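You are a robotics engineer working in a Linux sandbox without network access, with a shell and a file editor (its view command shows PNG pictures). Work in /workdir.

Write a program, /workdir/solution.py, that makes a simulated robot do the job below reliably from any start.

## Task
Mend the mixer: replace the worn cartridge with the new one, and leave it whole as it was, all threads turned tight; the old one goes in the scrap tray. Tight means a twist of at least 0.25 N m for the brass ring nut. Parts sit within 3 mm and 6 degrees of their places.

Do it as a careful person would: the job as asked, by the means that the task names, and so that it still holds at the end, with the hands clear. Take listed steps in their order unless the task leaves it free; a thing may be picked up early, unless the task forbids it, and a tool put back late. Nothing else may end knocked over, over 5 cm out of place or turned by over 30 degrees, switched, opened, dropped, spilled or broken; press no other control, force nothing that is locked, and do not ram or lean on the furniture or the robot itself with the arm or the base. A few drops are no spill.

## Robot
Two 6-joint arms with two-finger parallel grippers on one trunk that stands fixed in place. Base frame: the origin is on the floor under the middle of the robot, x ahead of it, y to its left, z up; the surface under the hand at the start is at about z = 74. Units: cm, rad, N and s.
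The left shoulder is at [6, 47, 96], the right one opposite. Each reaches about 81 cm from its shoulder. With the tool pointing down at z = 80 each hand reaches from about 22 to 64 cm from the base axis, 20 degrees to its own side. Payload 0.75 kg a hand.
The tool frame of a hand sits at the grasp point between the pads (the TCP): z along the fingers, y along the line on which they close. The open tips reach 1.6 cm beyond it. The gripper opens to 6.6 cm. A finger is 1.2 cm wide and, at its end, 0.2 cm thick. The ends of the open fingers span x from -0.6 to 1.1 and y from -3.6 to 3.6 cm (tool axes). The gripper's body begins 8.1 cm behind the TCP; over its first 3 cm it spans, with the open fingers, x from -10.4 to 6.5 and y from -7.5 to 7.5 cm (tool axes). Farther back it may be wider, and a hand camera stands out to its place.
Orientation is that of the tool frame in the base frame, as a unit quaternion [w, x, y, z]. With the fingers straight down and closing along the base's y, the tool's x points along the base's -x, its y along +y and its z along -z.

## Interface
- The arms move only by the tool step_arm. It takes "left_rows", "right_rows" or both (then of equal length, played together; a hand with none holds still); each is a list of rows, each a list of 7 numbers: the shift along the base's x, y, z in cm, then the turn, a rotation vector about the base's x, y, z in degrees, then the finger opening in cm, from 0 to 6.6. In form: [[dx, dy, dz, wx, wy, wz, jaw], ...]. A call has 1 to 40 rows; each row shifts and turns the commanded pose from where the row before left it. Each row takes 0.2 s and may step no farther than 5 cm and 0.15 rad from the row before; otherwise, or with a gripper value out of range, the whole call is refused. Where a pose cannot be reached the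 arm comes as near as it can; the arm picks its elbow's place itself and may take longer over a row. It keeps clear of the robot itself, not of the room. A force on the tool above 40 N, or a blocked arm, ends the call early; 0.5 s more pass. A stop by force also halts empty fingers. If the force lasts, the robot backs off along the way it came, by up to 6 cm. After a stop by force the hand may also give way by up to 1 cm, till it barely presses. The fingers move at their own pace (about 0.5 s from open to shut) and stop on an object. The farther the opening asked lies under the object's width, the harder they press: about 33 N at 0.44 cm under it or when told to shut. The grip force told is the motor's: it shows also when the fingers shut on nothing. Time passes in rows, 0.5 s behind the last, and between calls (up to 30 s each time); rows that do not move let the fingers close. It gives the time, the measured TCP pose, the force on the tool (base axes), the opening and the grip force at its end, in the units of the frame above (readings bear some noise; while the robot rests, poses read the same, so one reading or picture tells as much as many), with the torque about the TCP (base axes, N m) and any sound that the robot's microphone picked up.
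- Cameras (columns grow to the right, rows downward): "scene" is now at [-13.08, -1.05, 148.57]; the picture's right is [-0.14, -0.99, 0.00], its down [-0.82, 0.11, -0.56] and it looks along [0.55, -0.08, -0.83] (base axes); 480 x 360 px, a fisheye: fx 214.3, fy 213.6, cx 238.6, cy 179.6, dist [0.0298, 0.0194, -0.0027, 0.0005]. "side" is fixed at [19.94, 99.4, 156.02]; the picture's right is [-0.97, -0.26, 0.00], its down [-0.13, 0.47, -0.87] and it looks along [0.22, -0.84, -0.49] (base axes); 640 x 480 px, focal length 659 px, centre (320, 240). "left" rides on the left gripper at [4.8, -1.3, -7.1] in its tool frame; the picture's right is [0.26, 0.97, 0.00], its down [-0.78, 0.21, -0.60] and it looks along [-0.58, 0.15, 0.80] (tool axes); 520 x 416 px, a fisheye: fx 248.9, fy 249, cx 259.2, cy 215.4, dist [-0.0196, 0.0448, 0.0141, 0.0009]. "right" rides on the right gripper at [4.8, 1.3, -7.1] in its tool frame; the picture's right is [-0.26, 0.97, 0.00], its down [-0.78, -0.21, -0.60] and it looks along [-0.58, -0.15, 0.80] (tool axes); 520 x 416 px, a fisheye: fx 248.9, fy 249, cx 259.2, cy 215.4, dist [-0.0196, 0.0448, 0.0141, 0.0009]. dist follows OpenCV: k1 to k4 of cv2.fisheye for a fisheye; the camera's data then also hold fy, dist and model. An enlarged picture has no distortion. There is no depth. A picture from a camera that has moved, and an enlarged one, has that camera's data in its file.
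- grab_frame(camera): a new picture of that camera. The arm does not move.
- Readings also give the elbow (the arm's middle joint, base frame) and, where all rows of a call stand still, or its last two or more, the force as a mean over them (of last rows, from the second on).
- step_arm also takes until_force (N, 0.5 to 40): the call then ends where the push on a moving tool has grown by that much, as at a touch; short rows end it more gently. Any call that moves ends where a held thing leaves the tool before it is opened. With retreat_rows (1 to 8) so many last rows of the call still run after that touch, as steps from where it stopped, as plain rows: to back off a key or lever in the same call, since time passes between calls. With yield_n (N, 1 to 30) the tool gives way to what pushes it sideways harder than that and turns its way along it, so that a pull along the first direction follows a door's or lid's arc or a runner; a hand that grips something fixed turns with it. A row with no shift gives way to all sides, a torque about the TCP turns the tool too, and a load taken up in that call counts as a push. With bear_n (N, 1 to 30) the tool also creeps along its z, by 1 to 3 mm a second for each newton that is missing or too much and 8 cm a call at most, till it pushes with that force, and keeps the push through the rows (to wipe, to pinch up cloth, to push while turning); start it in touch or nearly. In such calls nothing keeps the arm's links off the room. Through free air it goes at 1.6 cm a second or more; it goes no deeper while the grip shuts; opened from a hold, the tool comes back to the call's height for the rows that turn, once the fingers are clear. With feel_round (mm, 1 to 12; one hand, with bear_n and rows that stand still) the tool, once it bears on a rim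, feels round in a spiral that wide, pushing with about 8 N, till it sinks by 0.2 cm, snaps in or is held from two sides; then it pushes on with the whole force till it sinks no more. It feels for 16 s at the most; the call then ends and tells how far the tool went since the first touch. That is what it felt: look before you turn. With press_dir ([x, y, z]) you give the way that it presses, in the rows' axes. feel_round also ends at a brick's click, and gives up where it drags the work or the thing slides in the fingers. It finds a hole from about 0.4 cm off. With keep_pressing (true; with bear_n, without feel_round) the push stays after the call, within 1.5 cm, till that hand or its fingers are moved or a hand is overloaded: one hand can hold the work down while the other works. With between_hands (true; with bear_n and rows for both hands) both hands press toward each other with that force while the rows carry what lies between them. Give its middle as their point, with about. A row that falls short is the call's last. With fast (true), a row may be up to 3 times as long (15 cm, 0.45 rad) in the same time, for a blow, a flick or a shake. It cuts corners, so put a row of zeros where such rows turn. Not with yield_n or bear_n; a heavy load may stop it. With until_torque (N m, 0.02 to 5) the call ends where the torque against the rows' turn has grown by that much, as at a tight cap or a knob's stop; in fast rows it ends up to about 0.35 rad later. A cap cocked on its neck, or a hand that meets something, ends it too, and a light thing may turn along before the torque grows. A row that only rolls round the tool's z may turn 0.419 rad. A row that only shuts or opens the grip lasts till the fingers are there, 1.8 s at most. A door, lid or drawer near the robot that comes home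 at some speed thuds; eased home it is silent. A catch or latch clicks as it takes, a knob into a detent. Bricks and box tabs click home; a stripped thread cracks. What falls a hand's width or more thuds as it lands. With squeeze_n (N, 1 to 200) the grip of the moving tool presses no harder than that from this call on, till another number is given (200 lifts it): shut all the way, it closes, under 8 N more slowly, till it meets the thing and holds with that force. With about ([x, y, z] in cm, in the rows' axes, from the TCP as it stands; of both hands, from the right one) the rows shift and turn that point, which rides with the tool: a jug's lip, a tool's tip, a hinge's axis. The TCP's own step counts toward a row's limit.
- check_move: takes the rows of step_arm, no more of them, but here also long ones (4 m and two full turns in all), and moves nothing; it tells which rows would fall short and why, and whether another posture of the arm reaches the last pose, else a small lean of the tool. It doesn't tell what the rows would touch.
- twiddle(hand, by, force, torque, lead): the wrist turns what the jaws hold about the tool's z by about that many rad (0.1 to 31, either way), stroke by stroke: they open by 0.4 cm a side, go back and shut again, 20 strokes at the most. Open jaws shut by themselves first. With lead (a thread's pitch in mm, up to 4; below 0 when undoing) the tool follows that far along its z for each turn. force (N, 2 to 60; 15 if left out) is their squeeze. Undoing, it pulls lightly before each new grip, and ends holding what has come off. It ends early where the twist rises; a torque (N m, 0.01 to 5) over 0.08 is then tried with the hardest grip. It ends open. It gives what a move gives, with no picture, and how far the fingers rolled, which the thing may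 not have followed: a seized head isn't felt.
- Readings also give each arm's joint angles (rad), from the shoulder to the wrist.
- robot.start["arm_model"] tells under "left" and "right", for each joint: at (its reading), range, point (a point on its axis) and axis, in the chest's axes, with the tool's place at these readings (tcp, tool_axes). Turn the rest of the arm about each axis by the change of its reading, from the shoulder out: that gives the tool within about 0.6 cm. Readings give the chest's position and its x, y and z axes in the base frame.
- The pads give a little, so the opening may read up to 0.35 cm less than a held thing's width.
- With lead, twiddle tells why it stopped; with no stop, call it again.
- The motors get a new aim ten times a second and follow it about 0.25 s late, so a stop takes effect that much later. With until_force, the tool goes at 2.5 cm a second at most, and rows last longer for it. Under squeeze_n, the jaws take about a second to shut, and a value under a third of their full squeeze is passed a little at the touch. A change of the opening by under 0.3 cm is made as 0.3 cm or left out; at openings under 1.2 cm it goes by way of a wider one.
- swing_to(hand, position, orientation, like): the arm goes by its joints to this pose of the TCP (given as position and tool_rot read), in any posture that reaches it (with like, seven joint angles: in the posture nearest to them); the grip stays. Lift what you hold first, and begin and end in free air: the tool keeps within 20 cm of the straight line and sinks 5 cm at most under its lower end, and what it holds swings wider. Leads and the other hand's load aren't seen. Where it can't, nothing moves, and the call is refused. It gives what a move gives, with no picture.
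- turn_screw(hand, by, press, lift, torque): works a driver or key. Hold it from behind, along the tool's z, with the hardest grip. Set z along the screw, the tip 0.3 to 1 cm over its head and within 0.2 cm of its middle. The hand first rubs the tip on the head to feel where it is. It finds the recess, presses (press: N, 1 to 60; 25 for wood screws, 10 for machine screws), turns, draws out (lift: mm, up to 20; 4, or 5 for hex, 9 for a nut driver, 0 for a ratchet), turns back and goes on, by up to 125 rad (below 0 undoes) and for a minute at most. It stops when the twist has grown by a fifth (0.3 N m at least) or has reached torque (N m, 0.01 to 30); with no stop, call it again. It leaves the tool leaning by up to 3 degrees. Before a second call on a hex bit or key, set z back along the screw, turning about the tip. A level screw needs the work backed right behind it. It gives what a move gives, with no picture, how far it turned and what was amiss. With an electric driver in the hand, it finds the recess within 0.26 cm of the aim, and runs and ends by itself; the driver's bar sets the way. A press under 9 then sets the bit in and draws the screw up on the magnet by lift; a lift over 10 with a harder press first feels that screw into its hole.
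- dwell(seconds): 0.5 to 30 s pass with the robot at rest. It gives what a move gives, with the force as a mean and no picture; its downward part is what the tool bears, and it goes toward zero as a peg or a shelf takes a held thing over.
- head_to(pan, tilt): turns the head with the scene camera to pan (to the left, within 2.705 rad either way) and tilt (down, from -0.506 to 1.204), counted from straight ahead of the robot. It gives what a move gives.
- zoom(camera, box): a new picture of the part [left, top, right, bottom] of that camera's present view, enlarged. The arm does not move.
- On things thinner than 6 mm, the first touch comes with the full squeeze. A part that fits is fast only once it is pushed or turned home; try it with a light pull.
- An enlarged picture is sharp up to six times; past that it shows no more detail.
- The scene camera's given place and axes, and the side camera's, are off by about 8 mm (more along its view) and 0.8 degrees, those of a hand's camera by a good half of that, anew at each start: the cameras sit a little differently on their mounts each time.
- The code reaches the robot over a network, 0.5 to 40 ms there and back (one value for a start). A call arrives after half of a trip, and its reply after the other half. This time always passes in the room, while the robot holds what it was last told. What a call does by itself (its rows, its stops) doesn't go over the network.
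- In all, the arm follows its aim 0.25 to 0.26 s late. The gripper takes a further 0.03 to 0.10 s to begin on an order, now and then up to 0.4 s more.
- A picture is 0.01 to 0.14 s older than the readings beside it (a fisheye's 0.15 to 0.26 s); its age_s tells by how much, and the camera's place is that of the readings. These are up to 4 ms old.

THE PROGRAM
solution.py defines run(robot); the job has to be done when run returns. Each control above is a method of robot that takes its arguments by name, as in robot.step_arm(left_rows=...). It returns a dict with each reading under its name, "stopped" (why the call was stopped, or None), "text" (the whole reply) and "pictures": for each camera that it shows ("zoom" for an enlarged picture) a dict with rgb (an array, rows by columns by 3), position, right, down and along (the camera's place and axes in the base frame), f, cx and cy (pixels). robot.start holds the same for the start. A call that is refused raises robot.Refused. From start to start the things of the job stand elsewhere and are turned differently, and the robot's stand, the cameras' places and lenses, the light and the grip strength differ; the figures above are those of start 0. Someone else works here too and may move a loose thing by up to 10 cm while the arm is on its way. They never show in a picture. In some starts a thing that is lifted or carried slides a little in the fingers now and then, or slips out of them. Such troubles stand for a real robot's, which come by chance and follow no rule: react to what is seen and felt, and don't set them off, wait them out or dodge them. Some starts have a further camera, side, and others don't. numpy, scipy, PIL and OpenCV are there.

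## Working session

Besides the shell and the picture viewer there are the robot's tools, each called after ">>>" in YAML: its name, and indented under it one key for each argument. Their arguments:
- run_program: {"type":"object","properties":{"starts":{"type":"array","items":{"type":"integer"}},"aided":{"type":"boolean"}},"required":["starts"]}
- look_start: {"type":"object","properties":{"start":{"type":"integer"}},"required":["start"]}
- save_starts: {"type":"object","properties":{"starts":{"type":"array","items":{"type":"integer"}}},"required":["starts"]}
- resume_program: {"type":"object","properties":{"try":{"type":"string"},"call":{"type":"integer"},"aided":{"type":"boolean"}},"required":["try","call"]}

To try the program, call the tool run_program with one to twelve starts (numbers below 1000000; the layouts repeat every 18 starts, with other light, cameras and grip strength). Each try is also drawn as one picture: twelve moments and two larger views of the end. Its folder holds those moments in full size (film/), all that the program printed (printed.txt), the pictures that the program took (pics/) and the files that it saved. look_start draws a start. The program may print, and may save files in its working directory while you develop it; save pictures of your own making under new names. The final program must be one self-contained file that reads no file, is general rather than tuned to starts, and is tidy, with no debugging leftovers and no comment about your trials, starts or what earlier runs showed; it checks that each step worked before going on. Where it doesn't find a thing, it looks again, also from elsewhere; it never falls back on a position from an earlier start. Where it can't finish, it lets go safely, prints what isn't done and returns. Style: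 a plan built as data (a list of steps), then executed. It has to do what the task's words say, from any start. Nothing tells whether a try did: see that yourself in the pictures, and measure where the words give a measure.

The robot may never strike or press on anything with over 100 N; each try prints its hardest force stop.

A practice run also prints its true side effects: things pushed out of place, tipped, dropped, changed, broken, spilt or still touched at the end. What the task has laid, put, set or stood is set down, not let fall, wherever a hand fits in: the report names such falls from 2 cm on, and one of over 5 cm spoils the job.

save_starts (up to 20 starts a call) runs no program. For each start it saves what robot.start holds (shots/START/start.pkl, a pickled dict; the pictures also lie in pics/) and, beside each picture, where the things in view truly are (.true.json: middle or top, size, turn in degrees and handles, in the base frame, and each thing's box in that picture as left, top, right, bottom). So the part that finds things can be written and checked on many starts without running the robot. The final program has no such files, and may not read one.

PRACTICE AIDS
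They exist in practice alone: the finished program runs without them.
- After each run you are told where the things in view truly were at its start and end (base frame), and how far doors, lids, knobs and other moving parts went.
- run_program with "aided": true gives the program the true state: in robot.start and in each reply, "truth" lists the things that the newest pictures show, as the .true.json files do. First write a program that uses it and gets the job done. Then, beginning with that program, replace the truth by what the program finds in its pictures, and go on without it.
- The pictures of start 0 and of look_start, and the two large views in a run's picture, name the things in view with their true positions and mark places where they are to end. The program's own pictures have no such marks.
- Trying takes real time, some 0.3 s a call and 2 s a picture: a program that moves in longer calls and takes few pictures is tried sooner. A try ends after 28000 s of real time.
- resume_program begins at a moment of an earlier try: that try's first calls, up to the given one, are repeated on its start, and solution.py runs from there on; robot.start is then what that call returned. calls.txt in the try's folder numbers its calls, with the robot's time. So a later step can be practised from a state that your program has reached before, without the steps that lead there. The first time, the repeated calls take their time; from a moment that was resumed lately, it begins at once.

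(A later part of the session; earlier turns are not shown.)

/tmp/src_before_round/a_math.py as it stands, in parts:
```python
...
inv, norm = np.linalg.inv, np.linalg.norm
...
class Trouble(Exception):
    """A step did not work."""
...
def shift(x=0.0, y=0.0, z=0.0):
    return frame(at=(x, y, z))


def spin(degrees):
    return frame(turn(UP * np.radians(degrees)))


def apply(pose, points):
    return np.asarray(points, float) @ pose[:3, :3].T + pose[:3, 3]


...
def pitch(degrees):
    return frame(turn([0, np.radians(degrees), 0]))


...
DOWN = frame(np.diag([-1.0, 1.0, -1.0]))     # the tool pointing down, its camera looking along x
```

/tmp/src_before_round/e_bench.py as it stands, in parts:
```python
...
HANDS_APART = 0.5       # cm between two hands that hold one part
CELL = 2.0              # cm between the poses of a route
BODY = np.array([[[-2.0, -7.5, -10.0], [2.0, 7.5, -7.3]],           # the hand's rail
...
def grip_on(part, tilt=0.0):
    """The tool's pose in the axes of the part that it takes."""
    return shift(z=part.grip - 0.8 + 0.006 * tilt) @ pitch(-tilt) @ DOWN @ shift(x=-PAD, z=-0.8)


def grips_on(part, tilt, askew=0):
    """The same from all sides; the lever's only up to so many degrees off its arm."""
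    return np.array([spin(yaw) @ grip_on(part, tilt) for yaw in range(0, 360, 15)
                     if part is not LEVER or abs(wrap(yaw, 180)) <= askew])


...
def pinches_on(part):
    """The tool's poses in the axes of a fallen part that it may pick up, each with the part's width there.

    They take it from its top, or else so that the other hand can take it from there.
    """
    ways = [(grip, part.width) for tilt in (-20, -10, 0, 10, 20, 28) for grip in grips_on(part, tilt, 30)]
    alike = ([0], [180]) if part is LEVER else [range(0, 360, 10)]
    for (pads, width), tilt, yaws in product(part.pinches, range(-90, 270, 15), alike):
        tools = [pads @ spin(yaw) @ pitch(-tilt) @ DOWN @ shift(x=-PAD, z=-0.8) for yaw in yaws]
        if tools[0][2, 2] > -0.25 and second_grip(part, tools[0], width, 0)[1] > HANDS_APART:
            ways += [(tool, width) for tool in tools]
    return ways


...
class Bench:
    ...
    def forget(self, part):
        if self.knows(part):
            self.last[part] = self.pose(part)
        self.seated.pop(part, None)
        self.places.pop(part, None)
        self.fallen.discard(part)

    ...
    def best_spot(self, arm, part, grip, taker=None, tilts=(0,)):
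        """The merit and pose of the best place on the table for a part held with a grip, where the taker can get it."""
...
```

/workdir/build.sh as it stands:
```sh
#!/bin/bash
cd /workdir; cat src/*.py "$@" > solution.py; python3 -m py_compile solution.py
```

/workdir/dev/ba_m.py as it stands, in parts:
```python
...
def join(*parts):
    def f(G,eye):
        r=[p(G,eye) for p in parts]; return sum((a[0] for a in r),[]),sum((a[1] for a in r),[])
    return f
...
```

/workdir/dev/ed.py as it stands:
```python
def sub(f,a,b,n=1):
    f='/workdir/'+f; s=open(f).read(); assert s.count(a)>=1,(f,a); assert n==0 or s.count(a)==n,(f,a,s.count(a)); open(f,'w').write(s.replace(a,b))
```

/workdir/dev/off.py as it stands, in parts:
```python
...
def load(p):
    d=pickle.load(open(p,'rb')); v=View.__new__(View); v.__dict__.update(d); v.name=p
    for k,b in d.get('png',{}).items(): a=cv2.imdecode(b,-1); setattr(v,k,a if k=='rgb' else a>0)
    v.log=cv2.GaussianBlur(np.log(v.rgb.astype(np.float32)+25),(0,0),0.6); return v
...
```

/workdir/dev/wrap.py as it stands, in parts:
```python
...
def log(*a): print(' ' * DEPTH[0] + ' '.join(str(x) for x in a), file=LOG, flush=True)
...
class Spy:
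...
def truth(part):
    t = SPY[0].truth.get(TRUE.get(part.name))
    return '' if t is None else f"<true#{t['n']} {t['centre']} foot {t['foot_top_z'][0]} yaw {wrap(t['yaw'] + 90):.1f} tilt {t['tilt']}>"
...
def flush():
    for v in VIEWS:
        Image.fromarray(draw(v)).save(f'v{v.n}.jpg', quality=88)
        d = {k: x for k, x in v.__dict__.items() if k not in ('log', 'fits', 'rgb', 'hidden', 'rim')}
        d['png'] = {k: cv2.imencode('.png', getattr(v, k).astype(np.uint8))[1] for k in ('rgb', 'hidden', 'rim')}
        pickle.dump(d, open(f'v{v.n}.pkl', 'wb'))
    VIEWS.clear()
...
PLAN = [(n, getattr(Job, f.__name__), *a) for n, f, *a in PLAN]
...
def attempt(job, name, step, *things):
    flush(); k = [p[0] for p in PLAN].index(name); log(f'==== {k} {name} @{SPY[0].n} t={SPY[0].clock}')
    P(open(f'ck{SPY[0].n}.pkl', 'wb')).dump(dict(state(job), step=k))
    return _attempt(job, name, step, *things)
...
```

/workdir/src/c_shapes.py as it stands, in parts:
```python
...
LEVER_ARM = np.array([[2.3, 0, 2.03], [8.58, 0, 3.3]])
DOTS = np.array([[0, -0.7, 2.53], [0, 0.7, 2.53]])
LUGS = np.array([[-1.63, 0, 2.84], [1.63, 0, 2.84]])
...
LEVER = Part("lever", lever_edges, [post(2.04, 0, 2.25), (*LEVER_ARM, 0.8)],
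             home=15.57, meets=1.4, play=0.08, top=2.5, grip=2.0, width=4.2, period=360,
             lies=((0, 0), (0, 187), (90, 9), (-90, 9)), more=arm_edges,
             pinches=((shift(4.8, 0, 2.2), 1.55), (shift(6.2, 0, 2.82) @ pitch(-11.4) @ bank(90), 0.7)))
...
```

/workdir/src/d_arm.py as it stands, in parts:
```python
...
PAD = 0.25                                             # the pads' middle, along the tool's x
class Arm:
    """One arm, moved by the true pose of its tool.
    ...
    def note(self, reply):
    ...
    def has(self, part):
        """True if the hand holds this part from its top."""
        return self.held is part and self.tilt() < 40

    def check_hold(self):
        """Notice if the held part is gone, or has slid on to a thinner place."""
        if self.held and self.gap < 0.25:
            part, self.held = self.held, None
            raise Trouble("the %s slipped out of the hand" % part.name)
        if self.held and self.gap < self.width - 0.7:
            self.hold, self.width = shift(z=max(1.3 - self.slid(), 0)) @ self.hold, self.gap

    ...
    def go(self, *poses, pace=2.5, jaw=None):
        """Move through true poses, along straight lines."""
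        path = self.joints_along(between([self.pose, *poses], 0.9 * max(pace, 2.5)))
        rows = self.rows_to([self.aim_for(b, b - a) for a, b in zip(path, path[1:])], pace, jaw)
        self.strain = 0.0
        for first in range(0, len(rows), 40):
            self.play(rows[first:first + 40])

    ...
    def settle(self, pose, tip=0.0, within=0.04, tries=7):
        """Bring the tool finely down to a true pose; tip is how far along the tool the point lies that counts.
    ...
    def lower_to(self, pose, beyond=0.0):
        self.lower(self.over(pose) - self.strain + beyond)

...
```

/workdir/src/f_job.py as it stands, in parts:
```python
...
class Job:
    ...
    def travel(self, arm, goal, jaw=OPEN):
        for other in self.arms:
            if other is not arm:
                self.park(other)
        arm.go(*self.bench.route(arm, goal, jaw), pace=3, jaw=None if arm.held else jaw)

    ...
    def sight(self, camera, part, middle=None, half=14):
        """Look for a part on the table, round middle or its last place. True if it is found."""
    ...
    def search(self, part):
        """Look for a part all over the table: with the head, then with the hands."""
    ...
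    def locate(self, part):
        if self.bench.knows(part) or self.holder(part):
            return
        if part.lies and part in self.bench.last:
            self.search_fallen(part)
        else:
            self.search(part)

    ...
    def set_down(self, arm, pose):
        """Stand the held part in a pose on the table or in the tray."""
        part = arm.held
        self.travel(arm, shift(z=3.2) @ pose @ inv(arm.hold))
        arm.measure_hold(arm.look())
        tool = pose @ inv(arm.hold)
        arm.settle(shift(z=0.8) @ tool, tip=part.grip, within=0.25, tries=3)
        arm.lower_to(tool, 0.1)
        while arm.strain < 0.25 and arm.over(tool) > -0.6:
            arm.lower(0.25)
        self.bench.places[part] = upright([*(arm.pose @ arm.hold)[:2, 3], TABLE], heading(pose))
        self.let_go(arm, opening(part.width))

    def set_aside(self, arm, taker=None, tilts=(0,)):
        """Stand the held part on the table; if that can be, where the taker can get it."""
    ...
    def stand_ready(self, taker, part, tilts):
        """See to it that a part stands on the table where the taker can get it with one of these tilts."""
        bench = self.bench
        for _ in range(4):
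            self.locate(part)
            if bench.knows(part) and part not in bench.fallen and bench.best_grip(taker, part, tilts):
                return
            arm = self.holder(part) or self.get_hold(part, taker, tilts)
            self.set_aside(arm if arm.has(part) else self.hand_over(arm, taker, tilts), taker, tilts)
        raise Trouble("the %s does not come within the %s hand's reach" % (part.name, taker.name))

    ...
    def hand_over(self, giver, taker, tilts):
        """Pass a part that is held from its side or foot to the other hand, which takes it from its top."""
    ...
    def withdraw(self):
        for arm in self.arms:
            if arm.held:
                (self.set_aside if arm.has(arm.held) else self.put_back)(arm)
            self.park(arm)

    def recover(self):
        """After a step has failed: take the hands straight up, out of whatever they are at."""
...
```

```bash
cd /workdir && cat > /tmp/e.py <<'EOF'
exec(open('dev/ed.py').read())
sub('src/c_shapes.py','''DOTS = np.array(''','''HUB = np.array([0, 0, 1.2])
DOTS = np.array(''')
sub('src/e_bench.py','''    They take it from its top, or else so that the other hand can take it from there.
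    """
    ways = [(grip, part.width) for tilt in (-20, -10, 0, 10, 20, 28) for grip in grips_on(part, tilt, 30)]
''','''    They take it from its top, or so that the other hand can take it from there, or the lever from behind its hub.
    """
    ways = [(grip, part.width) for tilt in (-20, -10, 0, 10, 20, 28) for grip in grips_on(part, tilt, 30)]
    for tilt, yaw in product(range(45, 110, 10) if part is LEVER else (), (0, 180)):
        ways.append((shift(*HUB) @ pitch(-tilt) @ spin(yaw) @ PADS_DOWN, part.width))
''')
sub('src/e_bench.py','''pitch(-tilt) @ DOWN @ shift(x=-PAD, z=-0.8)''','''pitch(-tilt) @ PADS_DOWN''',2)
sub('src/e_bench.py','''CELL = 2.0 ''','''PADS_DOWN = DOWN @ shift(x=-PAD, z=-0.8)      # the tool pointing down, with the middle of its pads at the origin
CELL = 2.0 ''')
sub('src/f_job.py','''        arm.settle(shift(z=0.8) @ tool, tip=part.grip, within=0.25, tries=3)
        arm.lower_to(tool, 0.1)
''','''        arm.settle(shift(z=0.8) @ tool, tip=part.grip, within=0.25, tries=3)
        self.land(arm, pose)

    def land(self, arm, pose):
        """Lower the held part the last bit, till it stands, and let go."""
        part, tool = arm.held, pose @ inv(arm.hold)
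        arm.lower_to(tool, 0.1)
''')
sub('src/f_job.py','''        part = arm.held
        pose = self.bench.best_spot(arm, part, inv(arm.hold), taker, tilts)[1]
        pose = self.bench.best_spot(arm, part, inv(arm.hold))[1] if pose is None else pose
        if pose is None:
            raise Trouble("there is no room on the table for the %s" % part.name)
        self.set_down(arm, pose)
        if not self.sight(arm, part):
            self.bench.forget(part)
            self.locate(part)
''','''        part, hangs = arm.held, not arm.has(arm.held)
        hold = arm.hold @ shift(*HUB) @ pitch(-arm.tilt()) @ shift(*-HUB) if hangs else arm.hold
        pose = self.bench.best_spot(arm, part, inv(hold), taker, tilts)[1]
        pose = self.bench.best_spot(arm, part, inv(hold))[1] if pose is None else pose
        if pose is None:
            raise Trouble("there is no room on the table for the %s" % part.name)
        if hangs:
            self.tip_up(arm, pose, hold)
        else:
            self.set_down(arm, pose)
        if not self.sight(arm, part):
            self.bench.forget(part)
            self.locate(part)

    def tip_up(self, arm, pose, hold):
        """Stand the lever that hangs by its hub: with its tip on the table it turns in the fingers, into a hold."""
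        tip, arc = LEVER_ARM[1] - HUB, []
        for down in np.linspace(arm.tilt(), 24, 8):
            hub = [norm(tip), 0, 0.3] - apply(pitch(down), tip)
            arc.append(pose @ shift(*hub - HUB) @ inv(hold))
        self.travel(arm, shift(z=2) @ arc[0])
        arm.go(*arc, pace=0.6)
        arm.hold = hold
        self.land(arm, pose)
''')
sub('src/f_job.py','''            self.set_aside(arm if arm.has(part) else self.hand_over(arm, taker, tilts), taker, tilts)
''','''            self.set_aside(arm if arm.can_stand() else self.hand_over(arm, taker, tilts), taker, tilts)
''')
sub('src/f_job.py','''(self.set_aside if arm.has(arm.held) else self.put_back)(arm)''','''(self.set_aside if arm.can_stand() else self.put_back)(arm)''')
sub('src/d_arm.py','''    def check_hold(self):''','''    def can_stand(self):
        """True if the hand can stand the held part up by itself."""
        return self.has(self.held) or self.held is LEVER and self.width == LEVER.width

    def check_hold(self):''')
EOF
python3 /tmp/e.py; cat > /tmp/d1.py <<'EOF'

RESUME=('/workdir/runs/048_start229/ck36.pkl',5)
_restored=restored
def restored(path):
    job,k=_restored(path); job.bench.forget(LEVER); SPY[0].n=50
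    for a in job.arms: a.note(SPY[0].dwell(seconds=0.5)); a.aim=a.read if a is job.main else a.aim
    job.main.jaw=0; job.recover()
    return job,k
EOF
./build.sh dev/wrap.py /tmp/d1.py; sed -n 48,53p runs/048_start229/calls.txt | cut -c1-100
```

```text
48 76.4 s step_arm
49 79.2 s step_arm
50 80.8 s step_arm
51 82.1 s step_arm
52 83.7 s step_arm
53 88.9 s step_arm
```

>>> resume_program:
  try: "048_start229"
  call: 50
  aided: true

```text
start 229: the program ran to its end; ended at 181 s after 55 calls; force stops 0; side effects: none; picture: runs/049_start229/film.png
truly, at the start (base frame, cm): new cartridge middle [34.7, 1.6, 77.4], turned -159.0 degrees; dome cover middle [42.0, -12.0, 87.2], turned -125.0 degrees; mixer lever middle [44.6, -13.8, 91.4], turned -125.0 degrees; scrap tray top [32.7, 18.7, 74.4], turned -94.0 degrees; scrap tray middle [32.7, 18.7, 75.2], turned -94.0 degrees
truly, at the end (base frame, cm): new cartridge middle [34.7, 1.6, 77.4], turned -159.0 degrees; dome cover middle [42.0, -12.0, 87.2], turned -125.0 degrees; mixer lever middle [29.0, -5.6, 75.9], turned 41.0 degrees; worn cartridge middle [42.0, -12.0, 87.6], turned -125.0 degrees; scrap tray top [32.7, 18.7, 74.4], turned -94.0 degrees; scrap tray middle [32.7, 18.7, 75.2], turned -94.0 degrees
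```

```bash
cd /workdir && grep -v "fit v\|dwel\|= place" runs/049_start229/log.txt | sed -n '/> pick_up/,$p' | sed 's/  */ /g; s/Tz=[^ ]* //; s/ w\[[^]]*\]//' | cut -c1-170 | tail -32
```

```text
 #86 r n1 d[ 0. 0.06 -0.5 ] t=149.4 p=[43.84, -12.41, 94.98] F=[2.4, 2.2, 5.0] gap=6.6 gf=0.1 
 = z 94.95 strain 0.19
 #87 r n1 d[-0.05 0.01 -0.5 ] t=150.1 p=[43.78, -12.45, 94.44] F=[3.4, 2.8, 5.5] gap=6.6 gf=0.1 
 = z 94.41 strain 0.15
 #88 r n1 d[-0.02 0.03 -0.5 ] t=150.9 p=[43.8, -12.45, 93.94] F=[2.8, 2.7, 4.7] gap=6.6 gf=0.0 
 = z 93.92 strain 0.15
 #89 r n1 d[-0.03 0.03 -0.5 ] t=151.6 p=[43.85, -12.4, 93.49] F=[1.5, 2.2, 4.8] gap=6.6 gf=0.0 
 = z 93.47 strain 0.20
 #90 r n1 d[-0.06 0.01 -0.5 ] t=152.3 p=[43.83, -12.38, 92.96] F=[2.6, 2.7, 5.0] gap=6.6 gf=0.1 
 = z 92.94 strain 0.17
 #91 r n1 d[-0.04 0. -0.5 ] t=153.1 p=[43.68, -12.38, 92.47] F=[3.0, 3.2, 4.3] gap=6.6 gf=0.1 
 = z 92.45 strain 0.18
 #92 r n2 d[0. 0. 0.] t=154.7 p=[43.65, -12.39, 92.34] F=[0.2, 0.5, 5.3] gap=4.1 gf=32.4 
 > rise right 2 pace=0.50 @92
 #93 r n8 d[0.03 0.02 3.5 ] t=156.8 p=[43.54, -12.55, 94.14] F=[7.6, 7.8, -3.8] gap=4.1 gf=32.8 
 > set_aside right right (0,) @93
 > tip_up right [32.23 -8.19 74. ] z[0. 0.] yaw 120.0 [0.18 0.09 1.91] z[-0. -0.1] yaw 179.9 @93
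 > travel right [29.2 -2.76 85.39] z[0.1 0.1] yaw -60.1 @93
 #94 r n27 d[-16.55 10.5 -10. ] t=165.0 p=[26.88, -2.33, 85.43] F=[-6.2, -14.3, -1.0] gap=4.09 gf=32.9 
 #95 r n27 d[ 3.38 -5.18 -9.37] t=171.2 p=[30.66, -7.12, 76.87] F=[-0.1, -0.9, 9.5] gap=4.07 gf=31.9 
 > land right [32.23 -8.19 74. ] z[0. 0.] yaw 120.0 @95
 #96 r n2 d[-0.03 -0. -1.14] t=172.1 p=[30.98, -7.38, 76.04] F=[-0.2, -3.1, 11.8] gap=4.04 gf=31.1 
 = z 76.13 strain 0.32 [33.03 -8.26 74.22] z[-0.3 -0.1] yaw 120.2
 > let_go right 6.30 @96
 #97 r n1 d[0.01 0. 0.32] t=172.8 p=[30.98, -7.38, 76.04] F=[2.3, 0.6, 8.0] gap=4.03 gf=30.9 
 = z 76.13 strain 0.00 [33.03 -8.25 74.22] z[-0.3 -0.2] yaw 120.2
 #98 r n2 d[0. 0. 0.] t=173.9 p=[30.59, -7.27, 75.88] F=[-0.2, 1.3, 3.6] gap=6.34 gf=0.0 
 > rise right 4.00 @98
 #99 r n7 d[0.36 0.47 5.2 ] t=175.9 p=[30.43, -7.45, 79.37] F=[0.8, -1.3, -8.0] gap=6.34 gf=0.1 
 > sight right lever @99
 = sight lever [33.02 -8.14 74. ] z[0. 0.] yaw 130.8 <true#105 [29.0, -5.6, 75.9] foot 74.0 yaw 131.0 tilt 0>
==== end @105 t=180.3
```

```bash
cd /workdir && cat > dev/loop.py <<'EOF'

# dev only: take a part off again and again, relaxing the grip somewhere on the way; then rescue it and put it back.
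NOW = dict(way=None); R = [None]
_play = Arm.play
def play(s, rows, **o):
    if s.held and NOW['way'] is not None and not o and rows[-1][6] == 0:
        gone = NOW['gone'] + np.cumsum(norm(np.array(rows)[:, :3], axis=1)); NOW['gone'] = gone[-1]
        if gone[-1] > NOW['way']:
            k = int(np.argmax(gone > NOW['way'])); rows = [list(r) for r in rows[:k + 2]]; rows += [[0] * 7] * (k + 3 - len(rows))
            rows = [list(r) for r in rows]
            for r in rows[k:]: r[6] = min(s.width + 0.05, 6.6)
            log('DROP', s.held.name, f"{NOW['way']:.1f}"); NOW['way'] = None
            part, s.held = s.held, None
            _play(s, rows); s.held = part
            return _play(s, [[0] * 6 + [0]] * 2)
    return _play(s, rows, **o)
Arm.play = play
def run(robot):
    SPY[0] = Spy(robot); job = Job(SPY[0]); rng = np.random.default_rng(int(1000 * sum(robot.start['left_ft_force']) + 77777 + 100 * robot.start['left_position'][0]))
    off, on, n, (lo, hi) = LOOP
    try:
        for step in PLAN[:off]:
            if not attempt(job, *step): return
        for k in range(n):
            NOW.update(way=lo + (hi - lo) * rng.random() ** 2, gone=0)
            if not attempt(job, *PLAN[off]): return log('LOOP failed to rescue')
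            NOW['way'] = None; log('LOOP ok', truth(PLAN[off][2]))
            if k < n - 1 and not attempt(job, *PLAN[on]): return log('LOOP failed to put on')
    except Exception:
        log(traceback.format_exc())
    finally:
        log(f'==== end @{SPY[0].n} t={SPY[0].clock}'); flush()
def print(*a, **k):
    if 'file' in k: __builtins__['print'](*a, **k) if isinstance(__builtins__, dict) else __builtins__.print(*a, **k)
TRIES = 3
EOF
echo "LOOP=(4,11,5,(3.2,12))" > /tmp/d1.py; ./build.sh dev/wrap.py dev/loop.py /tmp/d1.py
cat > dev/loop.sh <<'EOF'
#!/bin/bash
# loop.sh PATTERN: one line per imitated slip
python3 - "$1" <<'PY'
import re,glob,sys,numpy as np
for f in sorted(glob.glob('/workdir/runs/'+sys.argv[1]+'/log.txt')):
    T=open(f).read(); m=re.search(r'= mixer.*?<true#\d+ \[(.*?)\]',T); M=np.array(m.group(1).split(','),float); c,s=np.cos(np.radians(35)),np.sin(np.radians(35))
    print(f.split('/')[-2],M[:2])
    for part in T.split('DROP ')[1:]:
        part=part.split('LOOP ok')[0]+('OK' if 'LOOP ok' in part else ''); t=re.search(r'= over .*?<true#\d+ \[(.*?)\] foot (\S+) yaw (\S+) tilt (\d+)',part)
        where=''
        if t: p=np.array(t.group(1).split(','),float)-M; where=f"at ({p[0]*c-p[1]*s:.0f},{p[0]*s+p[1]*c:.0f},{p[2]+M[2]-74:.0f}) yaw {(float(t.group(3))+215)%360-180:.0f} tilt {t.group(4)}"
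        bad=list(dict.fromkeys(re.findall(r'!! (.*)',part)))[1:]
        print('  ',part.split('\n')[0],where,'best',max(re.findall(r'= over (\S+)',part),default=''),*[w for w in ('hand_over','tip_up') if w in part],'OK' if part.endswith('OK') else 'FAIL','; '.join(b[:48] for b in bad))
PY
EOF
chmod +x dev/loop.sh
```

```text
(no output)
```

>>> run_program:
  starts: [0,1,2,3,4,5,6,7]
  aided: true

```text
start 0: the program ran to its end; ended at 360 s after 216 calls; force stops 0; side effects: mixer lever on the floor; picture: runs/050_start0/film.png
truly, at the start (base frame, cm): new cartridge middle [54.9, -2.7, 77.4], turned 103.0 degrees; dome cover middle [42.0, -17.0, 87.2], turned -125.0 degrees; mixer lever middle [44.6, -18.8, 91.4], turned -125.0 degrees; scrap tray top [35.1, -5.5, 74.4], turned -173.0 degrees; scrap tray middle [35.1, -5.5, 75.2], turned -173.0 degrees
truly, at the end (base frame, cm): new cartridge middle [54.9, -2.7, 77.4], turned 103.0 degrees; brass ring nut middle [42.0, -17.0, 87.2], turned -125.0 degrees; dome cover middle [42.0, -17.0, 87.2], turned -125.0 degrees; mixer lever middle [23.4, -0.4, 5.7], turned 14.0 degrees; worn cartridge middle [42.0, -17.0, 87.6], turned -125.0 degrees; scrap tray top [35.1, -5.5, 74.4], turned -173.0 degrees; scrap tray middle [35.1, -5.5, 75.2], turned -173.0 degrees; fork grid middle [63.5, -45.5, 75.3], turned 0.0 degrees; tap leaflet middle [75.7, 4.4, 87.3], turned -104.0 degrees; dome nut middle [56.0, 52.0, 75.0], turned 90.0 degrees

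start 1: the program ran to its end; ended at 767 s after 453 calls; force stops 0; side effects: none; picture: runs/050_start1/film.png
truly, at the start (base frame, cm): new cartridge middle [39.6, 12.3, 77.4], turned 63.0 degrees; dome cover middle [37.0, -7.0, 87.2], turned -125.0 degrees; mixer lever middle [39.6, -8.8, 91.4], turned -125.0 degrees; scrap tray top [44.2, 25.9, 74.4], turned -67.0 degrees; scrap tray middle [44.2, 25.9, 75.2], turned -67.0 degrees; tap leaflet middle [68.6, 21.0, 87.3], turned -76.0 degrees
truly, at the end (base frame, cm): new cartridge middle [44.4, 18.0, 75.5], turned -176.0 degrees; dome cover middle [37.0, -7.0, 87.2], turned -125.0 degrees; mixer lever middle [37.3, 25.6, 75.6], turned 99.0 degrees; worn cartridge middle [37.0, -7.0, 87.6], turned -125.0 degrees; scrap tray top [47.3, 29.5, 74.4], turned -74.0 degrees; scrap tray middle [47.3, 29.5, 75.2], turned -74.0 degrees; tap leaflet middle [68.6, 21.0, 87.3], turned -76.0 degrees; fork grid middle [58.5, -48.0, 75.3], turned 0.0 degrees; fork grid middle [58.5, -35.5, 75.3], turned 0.0 degrees

start 2: the program ran to its end; ended at 263 s after 123 calls; force stops 0; side effects: mixer lever on the floor; picture: runs/050_start2/film.png
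truly, at the start (base frame, cm): new cartridge middle [37.5, 15.6, 77.4], turned 39.0 degrees; dome cover middle [42.0, -7.0, 87.2], turned -125.0 degrees; mixer lever middle [44.6, -8.8, 91.4], turned -125.0 degrees; scrap tray top [51.9, 14.5, 74.4], turned 75.0 degrees; scrap tray middle [51.9, 14.5, 75.2], turned 75.0 degrees
truly, at the end (base frame, cm): new cartridge middle [38.2, 16.2, 77.4], turned 22.0 degrees; brass ring nut middle [42.0, -7.0, 87.2], turned -125.0 degrees; dome cover middle [42.0, -7.0, 87.2], turned -125.0 degrees; mixer lever middle [-68.8, 49.4, 1.6], turned -41.0 degrees; worn cartridge middle [42.0, -7.0, 87.6], turned -125.0 degrees; scrap tray top [51.9, 14.5, 74.4], turned 75.0 degrees; scrap tray middle [51.9, 14.5, 75.2], turned 75.0 degrees; tap leaflet middle [71.9, 15.3, 87.3], turned -96.0 degrees; fork grid middle [63.5, -35.5, 75.3], turned 0.0 degrees

start 3: the program ran to its end; ended at 307 s after 186 calls; force stops 0; side effects: mixer lever on the floor; picture: runs/050_start3/film.png
truly, at the start (base frame, cm): new cartridge middle [39.1, 6.5, 77.4], turned -81.0 degrees; dome cover middle [47.0, -12.0, 87.2], turned -125.0 degrees; mixer lever middle [49.6, -13.8, 91.4], turned -125.0 degrees; scrap tray top [55.6, 17.9, 74.4], turned 94.0 degrees; scrap tray middle [55.6, 17.9, 75.2], turned 94.0 degrees
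truly, at the end (base frame, cm): new cartridge middle [39.1, 6.5, 77.4], turned -81.0 degrees; brass ring nut middle [47.0, -12.0, 87.2], turned -125.0 degrees; dome cover middle [47.0, -12.0, 87.2], turned -125.0 degrees; mixer lever middle [-7.3, -121.2, 1.9], turned -58.0 degrees; worn cartridge middle [47.0, -12.0, 87.6], turned -125.0 degrees; scrap tray top [55.6, 17.9, 74.4], turned 94.0 degrees; scrap tray middle [55.6, 17.9, 75.2], turned 94.0 degrees; fork grid middle [68.5, -40.5, 75.3], turned 0.0 degrees

start 4: the program ran to its end; ended at 377 s after 231 calls; force stops 0; side effects: none; picture: runs/050_start4/film.png
truly, at the start (base frame, cm): new cartridge middle [33.8, 0.0, 77.4], turned -139.0 degrees; dome cover middle [42.0, -12.0, 87.2], turned -125.0 degrees; mixer lever middle [44.6, -13.8, 91.4], turned -125.0 degrees; scrap tray top [48.1, 7.8, 74.4], turned -122.0 degrees; scrap tray middle [48.1, 7.8, 75.2], turned -122.0 degrees
truly, at the end (base frame, cm): new cartridge middle [33.8, 0.0, 77.4], turned -139.0 degrees; dome cover middle [42.0, -12.0, 87.2], turned -125.0 degrees; mixer lever middle [24.2, -17.5, 74.8], turned -87.0 degrees; worn cartridge middle [42.0, -12.0, 87.6], turned -125.0 degrees; scrap tray top [48.1, 7.8, 74.4], turned -122.0 degrees; scrap tray middle [48.1, 7.8, 75.2], turned -122.0 degrees; dome nut middle [56.0, 57.0, 75.0], turned 90.0 degrees

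start 5: the program ran to its end; ended at 713 s after 408 calls; force stops 0; side effects: none; picture: runs/050_start5/film.png
truly, at the start (base frame, cm): new cartridge middle [32.0, 11.2, 77.4], turned -74.0 degrees; dome cover middle [37.0, -7.0, 87.2], turned -125.0 degrees; mixer lever middle [39.6, -8.8, 91.4], turned -125.0 degrees; scrap tray top [45.5, 16.5, 74.4], turned 46.0 degrees; scrap tray middle [45.5, 16.5, 75.2], turned 46.0 degrees
truly, at the end (base frame, cm): new cartridge middle [32.0, 11.2, 77.4], turned -74.0 degrees; dome cover middle [37.0, -7.0, 87.2], turned -125.0 degrees; mixer lever middle [40.3, -19.4, 75.6], turned -132.0 degrees; scrap tray top [45.5, 16.5, 74.4], turned 46.0 degrees; fork grid middle [58.5, -35.5, 75.3], turned 0.0 degrees; fork grid middle [58.5, -48.0, 75.3], turned 0.0 degrees; basket handle middle [69.9, -41.5, 74.9], turned -90.0 degrees; scrap tray middle [45.5, 16.5, 75.2], turned 46.0 degrees

start 6: the program ran to its end; ended at 370 s after 212 calls; force stops 0; side effects: none; picture: runs/050_start6/film.png
truly, at the start (base frame, cm): new cartridge middle [56.8, -3.6, 77.4], turned 146.0 degrees; dome cover middle [47.0, -22.0, 87.2], turned -125.0 degrees; mixer lever middle [49.6, -23.8, 91.4], turned -125.0 degrees; scrap tray top [45.5, 9.1, 74.4], turned -83.0 degrees; scrap tray middle [45.5, 9.1, 75.2], turned -83.0 degrees
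truly, at the end (base frame, cm): new cartridge middle [56.8, -3.6, 77.4], turned 146.0 degrees; brass ring nut middle [47.0, -22.0, 87.2], turned -125.0 degrees; dome cover middle [47.0, -22.0, 87.2], turned -125.0 degrees; mixer lever middle [51.0, -2.4, 75.6], turned 159.0 degrees; worn cartridge middle [47.0, -22.0, 87.6], turned -125.0 degrees; scrap tray top [45.1, 11.7, 74.4], turned -101.0 degrees; scrap tray middle [45.1, 11.7, 75.2], turned -101.0 degrees; tap leaflet middle [72.6, -4.2, 87.3], turned -88.0 degrees

start 7: the program ran to its end; ended at 301 s after 133 calls; force stops 0; side effects: mixer lever on the floor; picture: runs/050_start7/film.png
truly, at the start (base frame, cm): new cartridge middle [28.6, -12.2, 77.4], turned -22.0 degrees; dome cover middle [42.0, -17.0, 87.2], turned -125.0 degrees; mixer lever middle [44.6, -18.8, 91.4], turned -125.0 degrees; scrap tray top [33.5, -1.4, 74.4], turned 113.0 degrees; scrap tray middle [33.5, -1.4, 75.2], turned 113.0 degrees; fork grid middle [63.5, -45.5, 75.3], turned 0.0 degrees; tap leaflet middle [61.6, 16.5, 87.3], turned -91.0 degrees; fork grid middle [63.5, -58.0, 75.3], turned 0.0 degrees
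truly, at the end (base frame, cm): new cartridge middle [28.6, -12.2, 77.4], turned -22.0 degrees; dome cover middle [42.0, -17.0, 87.2], turned -125.0 degrees; mixer lever middle [36.9, -200.4, 1.3], turned -10.0 degrees; worn cartridge middle [42.0, -17.0, 87.6], turned -125.0 degrees; scrap tray top [33.5, -1.4, 74.4], turned 113.0 degrees; scrap tray middle [33.5, -1.4, 75.2], turned 113.0 degrees; tap leaflet middle [61.6, 16.5, 87.3], turned -91.0 degrees
```

```bash
cd /workdir && dev/loop.sh "050_*"
```

```text
050_start0 [ 42. -17.]
   lever 4.1 at (4,0,17) yaw 2 tilt 21 best 0.77 OK 
   lever 5.6 at (-25,3,-68) yaw 139 tilt 90 best 0.31 FAIL the lever is not seen
050_start1 [37. -7.]
   lever 9.1 at (-19,32,2) yaw 116 tilt 0 best 0.72 OK 
   lever 3.2 at (3,0,18) yaw 1 tilt 0 best 0.71 OK 
   lever 5.1 at (-18,27,2) yaw -136 tilt 90 best 0.47 FAIL the right hand cannot get at the lever
050_start2 [42. -7.]
   lever 9.7 at (-123,-17,-72) yaw 84 tilt 90 best 0.33 FAIL the lever is not seen
050_start3 [ 47. -12.]
   lever 3.3  best  OK 
   lever 6.1 at (18,-121,-72) yaw 67 tilt 0 best 0.25 FAIL the lever is not seen
050_start4 [ 42. -12.]
   lever 7.6 at (-3,-18,1) yaw -167 tilt 173 best 0.72 hand_over OK 
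   lever 8.6 at (-11,-15,1) yaw 38 tilt 179 best 0.66 FAIL the right hand cannot get at the lever
050_start5 [37. -7.]
   lever 7.4 at (2,22,2) yaw 100 tilt 0 best 0.68 OK 
   lever 3.4  best  OK 
   lever 5.2 at (10,-8,2) yaw -7 tilt 90 best 0.50 FAIL the right hand cannot get at the lever
050_start6 [ 47. -22.]
   lever 3.6 at (3,0,18) yaw 2 tilt 0 best 0.75 OK 
   lever 11.0 at (-8,18,2) yaw -76 tilt 90 best 0.60 FAIL the right hand cannot get at the lever
050_start7 [ 42. -17.]
   lever 9.1 at (101,-153,-73) yaw 115 tilt 173 best 0.25 FAIL the lever is not seen
```

```bash
cd /workdir; cat dev/moves.py | head -30; python3 dev/moves.py 2>&1 | tail -20; cat dev/drymove.py
```

```text
import re,glob,sys,numpy as np
for f in sorted(glob.glob('/workdir/runs/0[34][0-9]_*/log.txt')):
    last={}
    for l in open(f):
        m=re.search(r'> pick_up +\w+ (.*?) [\[(]',l)
        if m: cur=m.group(1)
        m=re.search(r'= hold (.*?) \[',l)
        if m: last.pop(m.group(1),None)
        if '!!' in l: last={k:v for k,v in last.items() if k not in l}
        m=re.search(r'= sight (.*?) (\[|False).*<true#(\d+) (\[.*?\]) foot (\S+) yaw (\S+)',l)
        if m:
            p=np.array(eval(m.group(4))); k=m.group(1)
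            if k in last and np.linalg.norm(p-last[k][0])>1: print(f.split('/')[-2],k,last[k][0],'->',p,round(np.linalg.norm(p-last[k][0]),1),'yaw',last[k][1],m.group(6),'@',m.group(3))
            last[k]=p,m.group(6)
038_start3 dome cover [35.1 -4.5 76. ] -> [43.6  0.9 76. ] 10.1 yaw -31.0 -30.0 @ 515
039_start114 dome cover [39.8 -8.3 76. ] -> [46.7 -9.4 76. ] 7.0 yaw -15.0 -19.0 @ 462
044_start2 dome cover [31.6  3.2 76. ] -> [32.   6.2 76. ] 3.0 yaw -27.0 -24.0 @ 607
045_start219 lever [ 35.5 -25.8  75.9] -> [ 36.  -19.3  75.9] 6.5 yaw -60.0 -56.0 @ 547
045_start225 ring nut [ 34.3 -16.9  75. ] -> [ 39.2 -11.8  75. ] 7.1 yaw -174.0 -174.0 @ 378
048_start228 ring nut [ 55.9 -19.3  75. ] -> [ 52.7 -27.6  75. ] 8.9 yaw 35.0 44.0 @ 315
# dry run: the part to be fetched has been moved.  drymove.py SEED N
src=open('/workdir/dev/dry.py').read(); exec(src[:src.index("ims=[]; rng")])
rng=np.random.default_rng(int(sys.argv[1])); NAMES={p.name:p for p in (NEW,WORN,NUT,DOME,LEVER,TRAY)}
class FJob(DJob):
    def sight_fallen(s,*a): return True
    def close_in(s,arm,part,pose,grip):
        arm.go(pose@grip); s.out.append('HO'); return inv(arm.pose)@pose
def fresh(d):
    global J
    k=int(d.split('start')[-1])%18; m,c,t=LAY[k]
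    r=R(); r.start=pickle.load(open(f'/workdir/shots/{k}/start.pkl','rb'))
    J=FJob.__new__(FJob); J.robot=r; J.arms=[DArm(r,n) for n in('right','left')]; J.bench=None; J.arms[0].push=J.arms[1].push=0; J.out=[]; J.marks=[]; J.q3=99; J.room=9; J.top=0; J.main=J.arms[0]; J.finds=[]
    for a in J.arms: J.park(a)
    J.out=[]; v=load(d+'/all.pkl'); at=np.array([*m,74.])
    front,*sides,lf=[None if b is None else shift(*at)@b for b in BD[k]]
    B=J.bench=Bench(upright(at,-35),[e for e in(front,*sides,lf) if e is not None],lf)
    B.places[NEW]=upright((*c,74),30); B.places[TRAY]=upright((*t,74),v.truth.get('scrap tray',{'yaw':0})['yaw'])
    return k,J,B
if not os.path.exists('/tmp/states.pkl'):
    ST={}
    for d in SC:
        k,J,B=fresh(d)
        for n,(name,f,*a) in enumerate(PLAN[4:12],4):
            ST[k,n]=[{p.name:x for p,x in dd.items()} for dd in (B.places,B.seated)]; getattr(J,f.__name__)(*a)
    pickle.dump(ST,open('/tmp/states.pkl','wb'))
ST=pickle.load(open('/tmp/states.pkl','rb'))
def case():
    d=SC[rng.integers(18)]; k,J,B=fresh(d); n=rng.integers(8,12); part=PLAN[n][2]
    B.places,B.seated=[{NAMES[p]:x for p,x in dd.items()} for dd in ST[k,n]]
    while True:
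        a,r=rng.uniform(0,6.28),rng.uniform(3,10); pose=shift(r*np.cos(a),r*np.sin(a))@B.places[part]@spin(rng.uniform(-10,10)); pts=apply(pose,np.vstack(part.skin()))
        low=B.obstacles(part); low=low[low[:,2]<79.5]; gap=norm(pts[:,None,:2]-low[:,:2],axis=-1).min()
        if B.inland(pts).min()>0.5 and gap>0.7 and not B.in_tray(pose) and (abs(inv(B.mixer)@pose)[:2,3]>(5,7.5)).any(): break
    B.places[part]=pose
    return k,J,B,part,pose,gap
if __name__=='__main__':
  bad=0; pick=[int(a) for a in os.environ.get('PICK','').split()]
  for it in range(int(sys.argv[2])):
    k,J,B,part,pose,gap=case(); t0=time.time()
    if pick and it not in pick: continue
    try: J.stand_ready(J.main,part,fitting_tilts(part)); J.out.append('ok')
    except Trouble as e: J.out.append(f'FAIL {e}'); bad+=1
    if J.out!=['ok']: print(it,'L',k,part.name[:5],(inv(B.mixer)@pose)[:2,3].round(1),f'gap{gap:.1f} {time.time()-t0:.0f}s',' '.join(J.out)[:150],flush=True)
  print('bad',bad)
```

```bash
cd /workdir && cp -r src /tmp/src_before_lean && sed -n '1,/^ims=/p' dev/dry.py | cut -c1-260; cat dev/dryfall.py | cut -c1-260; cat dev/dry2.sh; python3 - <<'EOF'
exec(open('/workdir/dev/off.py').read())
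class R: pass
r=R(); r.start=pickle.load(open('/workdir/shots/0/start.pkl','rb')); a=Arm(r,'right')
print(np.degrees(a.limits).round(0).tolist(), np.degrees(a.zero)); print(a.points, a.axes)
EOF
```

```text
exec(open('/workdir/dev/off.py').read())
LAY={0:((42,-17),(54.9,-2.7),(35.1,-5.5)),1:((37,-7),(39.6,12.3),(44.2,25.9)),2:((42,-7),(37.5,15.6),(51.9,14.5)),3:((47,-12),(39.1,6.5),(55.6,17.9)),4:((42,-12),(33.8,0),(48.1,7.8)),5:((37,-7),(32,11.2),(45.5,16.5)),6:((47,-22),(56.8,-3.6),(45.5,9.1)),7:((42,
class R: Refused=KeyError
class DArm(Arm):
    def go(s,*poses,pace=0,jaw=None):
        p=np.array(s.joints_along(between([s.pose,*poses],2.5))); s.joints=p[-1]; s.jaw=jaw or s.jaw; J.q3=min(J.q3,np.degrees(p[:,2].min())); (np.degrees(p[:,2].min())<24) and J.out.append(f"<q3 {np.degrees(p[:,2]).round()} {poses[-1][:3,3]}>")
        if (p<s.limits[:,0]+.05).any() or (p>s.limits[:,1]-.05).any(): J.out.append('L%s'%np.degrees(p[((p<s.limits[:,0]+.05)|(p>s.limits[:,1]-.05)).any(1)][-1]).round())
    def settle(s,pose,*a,**k): s.go(pose)
    def lower(s,cm): s.go(shift(z=-cm)@s.pose); s.snapped=s.held is DOME or s.held is None
    def grip(s,jaw):
        s.gap=s.jaw=jaw
        if jaw>0: s.held=None
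    def shut_on(s,p,w): s.gap=s.width=w
    def look(s): return True
    def measure_hold(s,v): return True
class DJob(Job):
    def sight(s,*a): return True
    def sight_mixer(s,*a): return True
    def unscrew(s): pass
    def screw_home(s): pass
    def press_on(s,p): s.main.snapped=False; s.main.push=0; Job.press_on(s,p)
    def check_seat(s,p): pass
    def travel(s,arm,goal,jaw=OPEN):
        st=arm.pose; r=s.bench.route(arm,goal,jaw); s.room=min(s.room,s.bench.room(list(between([st,*r],1)),hand_boxes(arm.gap if arm.held else jaw,arm.held,arm.hold),s.bench.obstacles()).min())
        if arm.held: s.top=max(s.top,max((p@arm.hold)[2,3] for p in r)-74)
        Job.travel(s,arm,goal,jaw)
    def set_down(s,arm,pose):
        p=arm.held; t=pose@inv(arm.hold); s.out.append(f'{arm.name[0]}:{p.name[:4]}({pose[0,3]:.0f},{pose[1,3]:.0f}) t{lean(t@DOWN):.0f} r{s.bench.room([t],hand_boxes(opening(p.width),p,arm.hold),s.bench.obstacles(p),0)[0]:.1f}')
        s.marks.append((p,pose,t,arm.name)); Job.set_down(s,arm,pose)
    def reach_for(s,arm,part,tilts=(0,)):
        w=Job.reach_for(s,arm,part,tilts)
        if part not in s.bench.seated:
            r=s.bench.room([arm.pose],hand_boxes(opening(w)),s.bench.obstacles(part),0)[0]
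            if r<2: s.out.append(f'(take {part.name[:4]} r{r:.1f})')
        return w
BD=pickle.load(open('/workdir/dev/borders.pkl','rb')); import os; ONLY=[int(a) for a in os.environ.get('ONLY','').split()]
ims=[]; rng=np.random.default_rng(int(sys.argv[1]) if len(sys.argv)>1 else 0); move=float(sys.argv[2]) if len(sys.argv)>2 else 0
# dry run of rescues: random fallen poses
src=open('/workdir/dev/dry.py').read(); exec(src[:src.index("ims=[]; rng")])
rng=np.random.default_rng(int(sys.argv[1]))
class FJob(DJob):
    def sight_fallen(s,*a): return True
    def close_in(s,arm,part,pose,grip):
        arm.go(pose@grip); s.out.append(f'HO th{lean(inv(s.arms[arm is s.arms[0]].hold)@DOWN):.0f} eff {arm.effort(arm.pose):.2f}/{s.arms[arm is s.arms[0]].effort(s.arms[arm is s.arms[0]].pose):.2f}'); return inv(arm.pose)@pose
for it in range(int(sys.argv[2])):
    d=SC[rng.integers(18)]; k=int(d.split('start')[-1])%18; m,c,t=LAY[k]; t0=time.time()
    r=R(); r.start=pickle.load(open(f'/workdir/shots/{k}/start.pkl','rb'))
    J=FJob.__new__(FJob); J.robot=r; J.arms=[DArm(r,n) for n in('right','left')]; J.bench=None; J.arms[0].push=J.arms[1].push=0; J.out=[]; J.marks=[]; J.q3=99; J.room=9; J.top=0; J.main=J.arms[0]
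    for a in J.arms: J.park(a)
    J.out=[]
    v=load(d+'/all.pkl'); at=np.array([*m,74.])
    front,*sides,lf=[None if b is None else shift(*at)@b for b in BD[k]]
    B=J.bench=Bench(upright(at,-35),[e for e in(front,*sides,lf) if e is not None],lf)
    B.places[NEW]=upright((*c,74),rng.uniform(0,180)); B.places[TRAY]=upright((*t,74),v.truth.get('scrap tray',{'yaw':0})['yaw'])
    n=rng.integers(4); part=[LEVER,DOME,NUT,WORN][n]
    for p in [LEVER,DOME,NUT][:n]: J.take_off(p)
    J.out=[]; B.forget(part); lie=part.lies[rng.integers(len(part.lies))]
    if lie==(0,16): lie=(180,0)
    while True:
        pose=upright(at+[*rng.uniform((-15,-16),(12,25)),0],rng.uniform(0,360))@part.laid(lie); pts=apply(pose,np.vstack(part.skin()))
        if B.inland(pts).min()>0 and norm(pts[:,None]-B.obstacles(),axis=-1).min()>0.5 and not B.in_tray(pose) and (abs(inv(B.mixer)@pose)[:2,3]>(5,7.5)).any(): break
    B.places[part]=pose
    if lie!=(0,0): B.fallen.add(part)
    try: J.stand_ready(J.main,part,fitting_tilts(part) if part is not WORN else TILTS); J.out.append('ok' if B.best_grip(J.main,part,fitting_tilts(part) if part is not WORN else TILTS) else 'NOGRIP')
    except Trouble as e: J.out.append(f'FAIL {e}')
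    print(k,part.name[:5],lie,(pose[:2,3]).round(),f'gap{norm(pts[:,None]-B.obstacles(part),axis=-1).min():.1f} {time.time()-t0:.0f}s',' '.join(J.out)[:200],flush=True)
#!/bin/bash
# dry2.sh [seed] [move]: all 18 layouts on two CPUs -> /tmp/m.png
cd /workdir; export OMP_NUM_THREADS=1 OPENBLAS_NUM_THREADS=1
ONLY="0 1 2 3 4 5 6 7 8" OUT=/tmp/a.png python3 dev/dry.py "$@" > /tmp/a.txt 2>&1 &
ONLY="9 10 11 12 13 14 15 16 17" OUT=/tmp/b.png python3 dev/dry.py "$@" > /tmp/b.txt 2>&1; wait
cat /tmp/a.txt /tmp/b.txt
python3 -c "
from PIL import Image; import numpy as np
Image.fromarray(np.vstack([np.array(Image.open(f'/tmp/{k}.png')) for k in 'ab'])).save('/tmp/m.png')"
[[-175.0, 175.0], [-104.0, 70.0], [2.0, 178.0], [-175.0, 175.0], [-105.0, 126.0], [-175.0, 175.0]] [38.58 -0.76 83.72 -0.01 97.87 38.38]
[[  6.02 -47.01  91.19]
 [  6.02 -47.01  95.99]
 [ 10.36 -43.55 126.07]
 [ 25.88 -31.17 128.52]
 [ 33.64 -24.98 129.74]
 [ 33.52 -25.08 119.27]] [[ 0.    0.    1.  ]
 [-0.62  0.78  0.  ]
 [-0.62  0.78  0.  ]
 [ 0.78  0.62  0.12]
 [-0.62  0.78 -0.  ]
 [-0.01 -0.01 -1.  ]]
```

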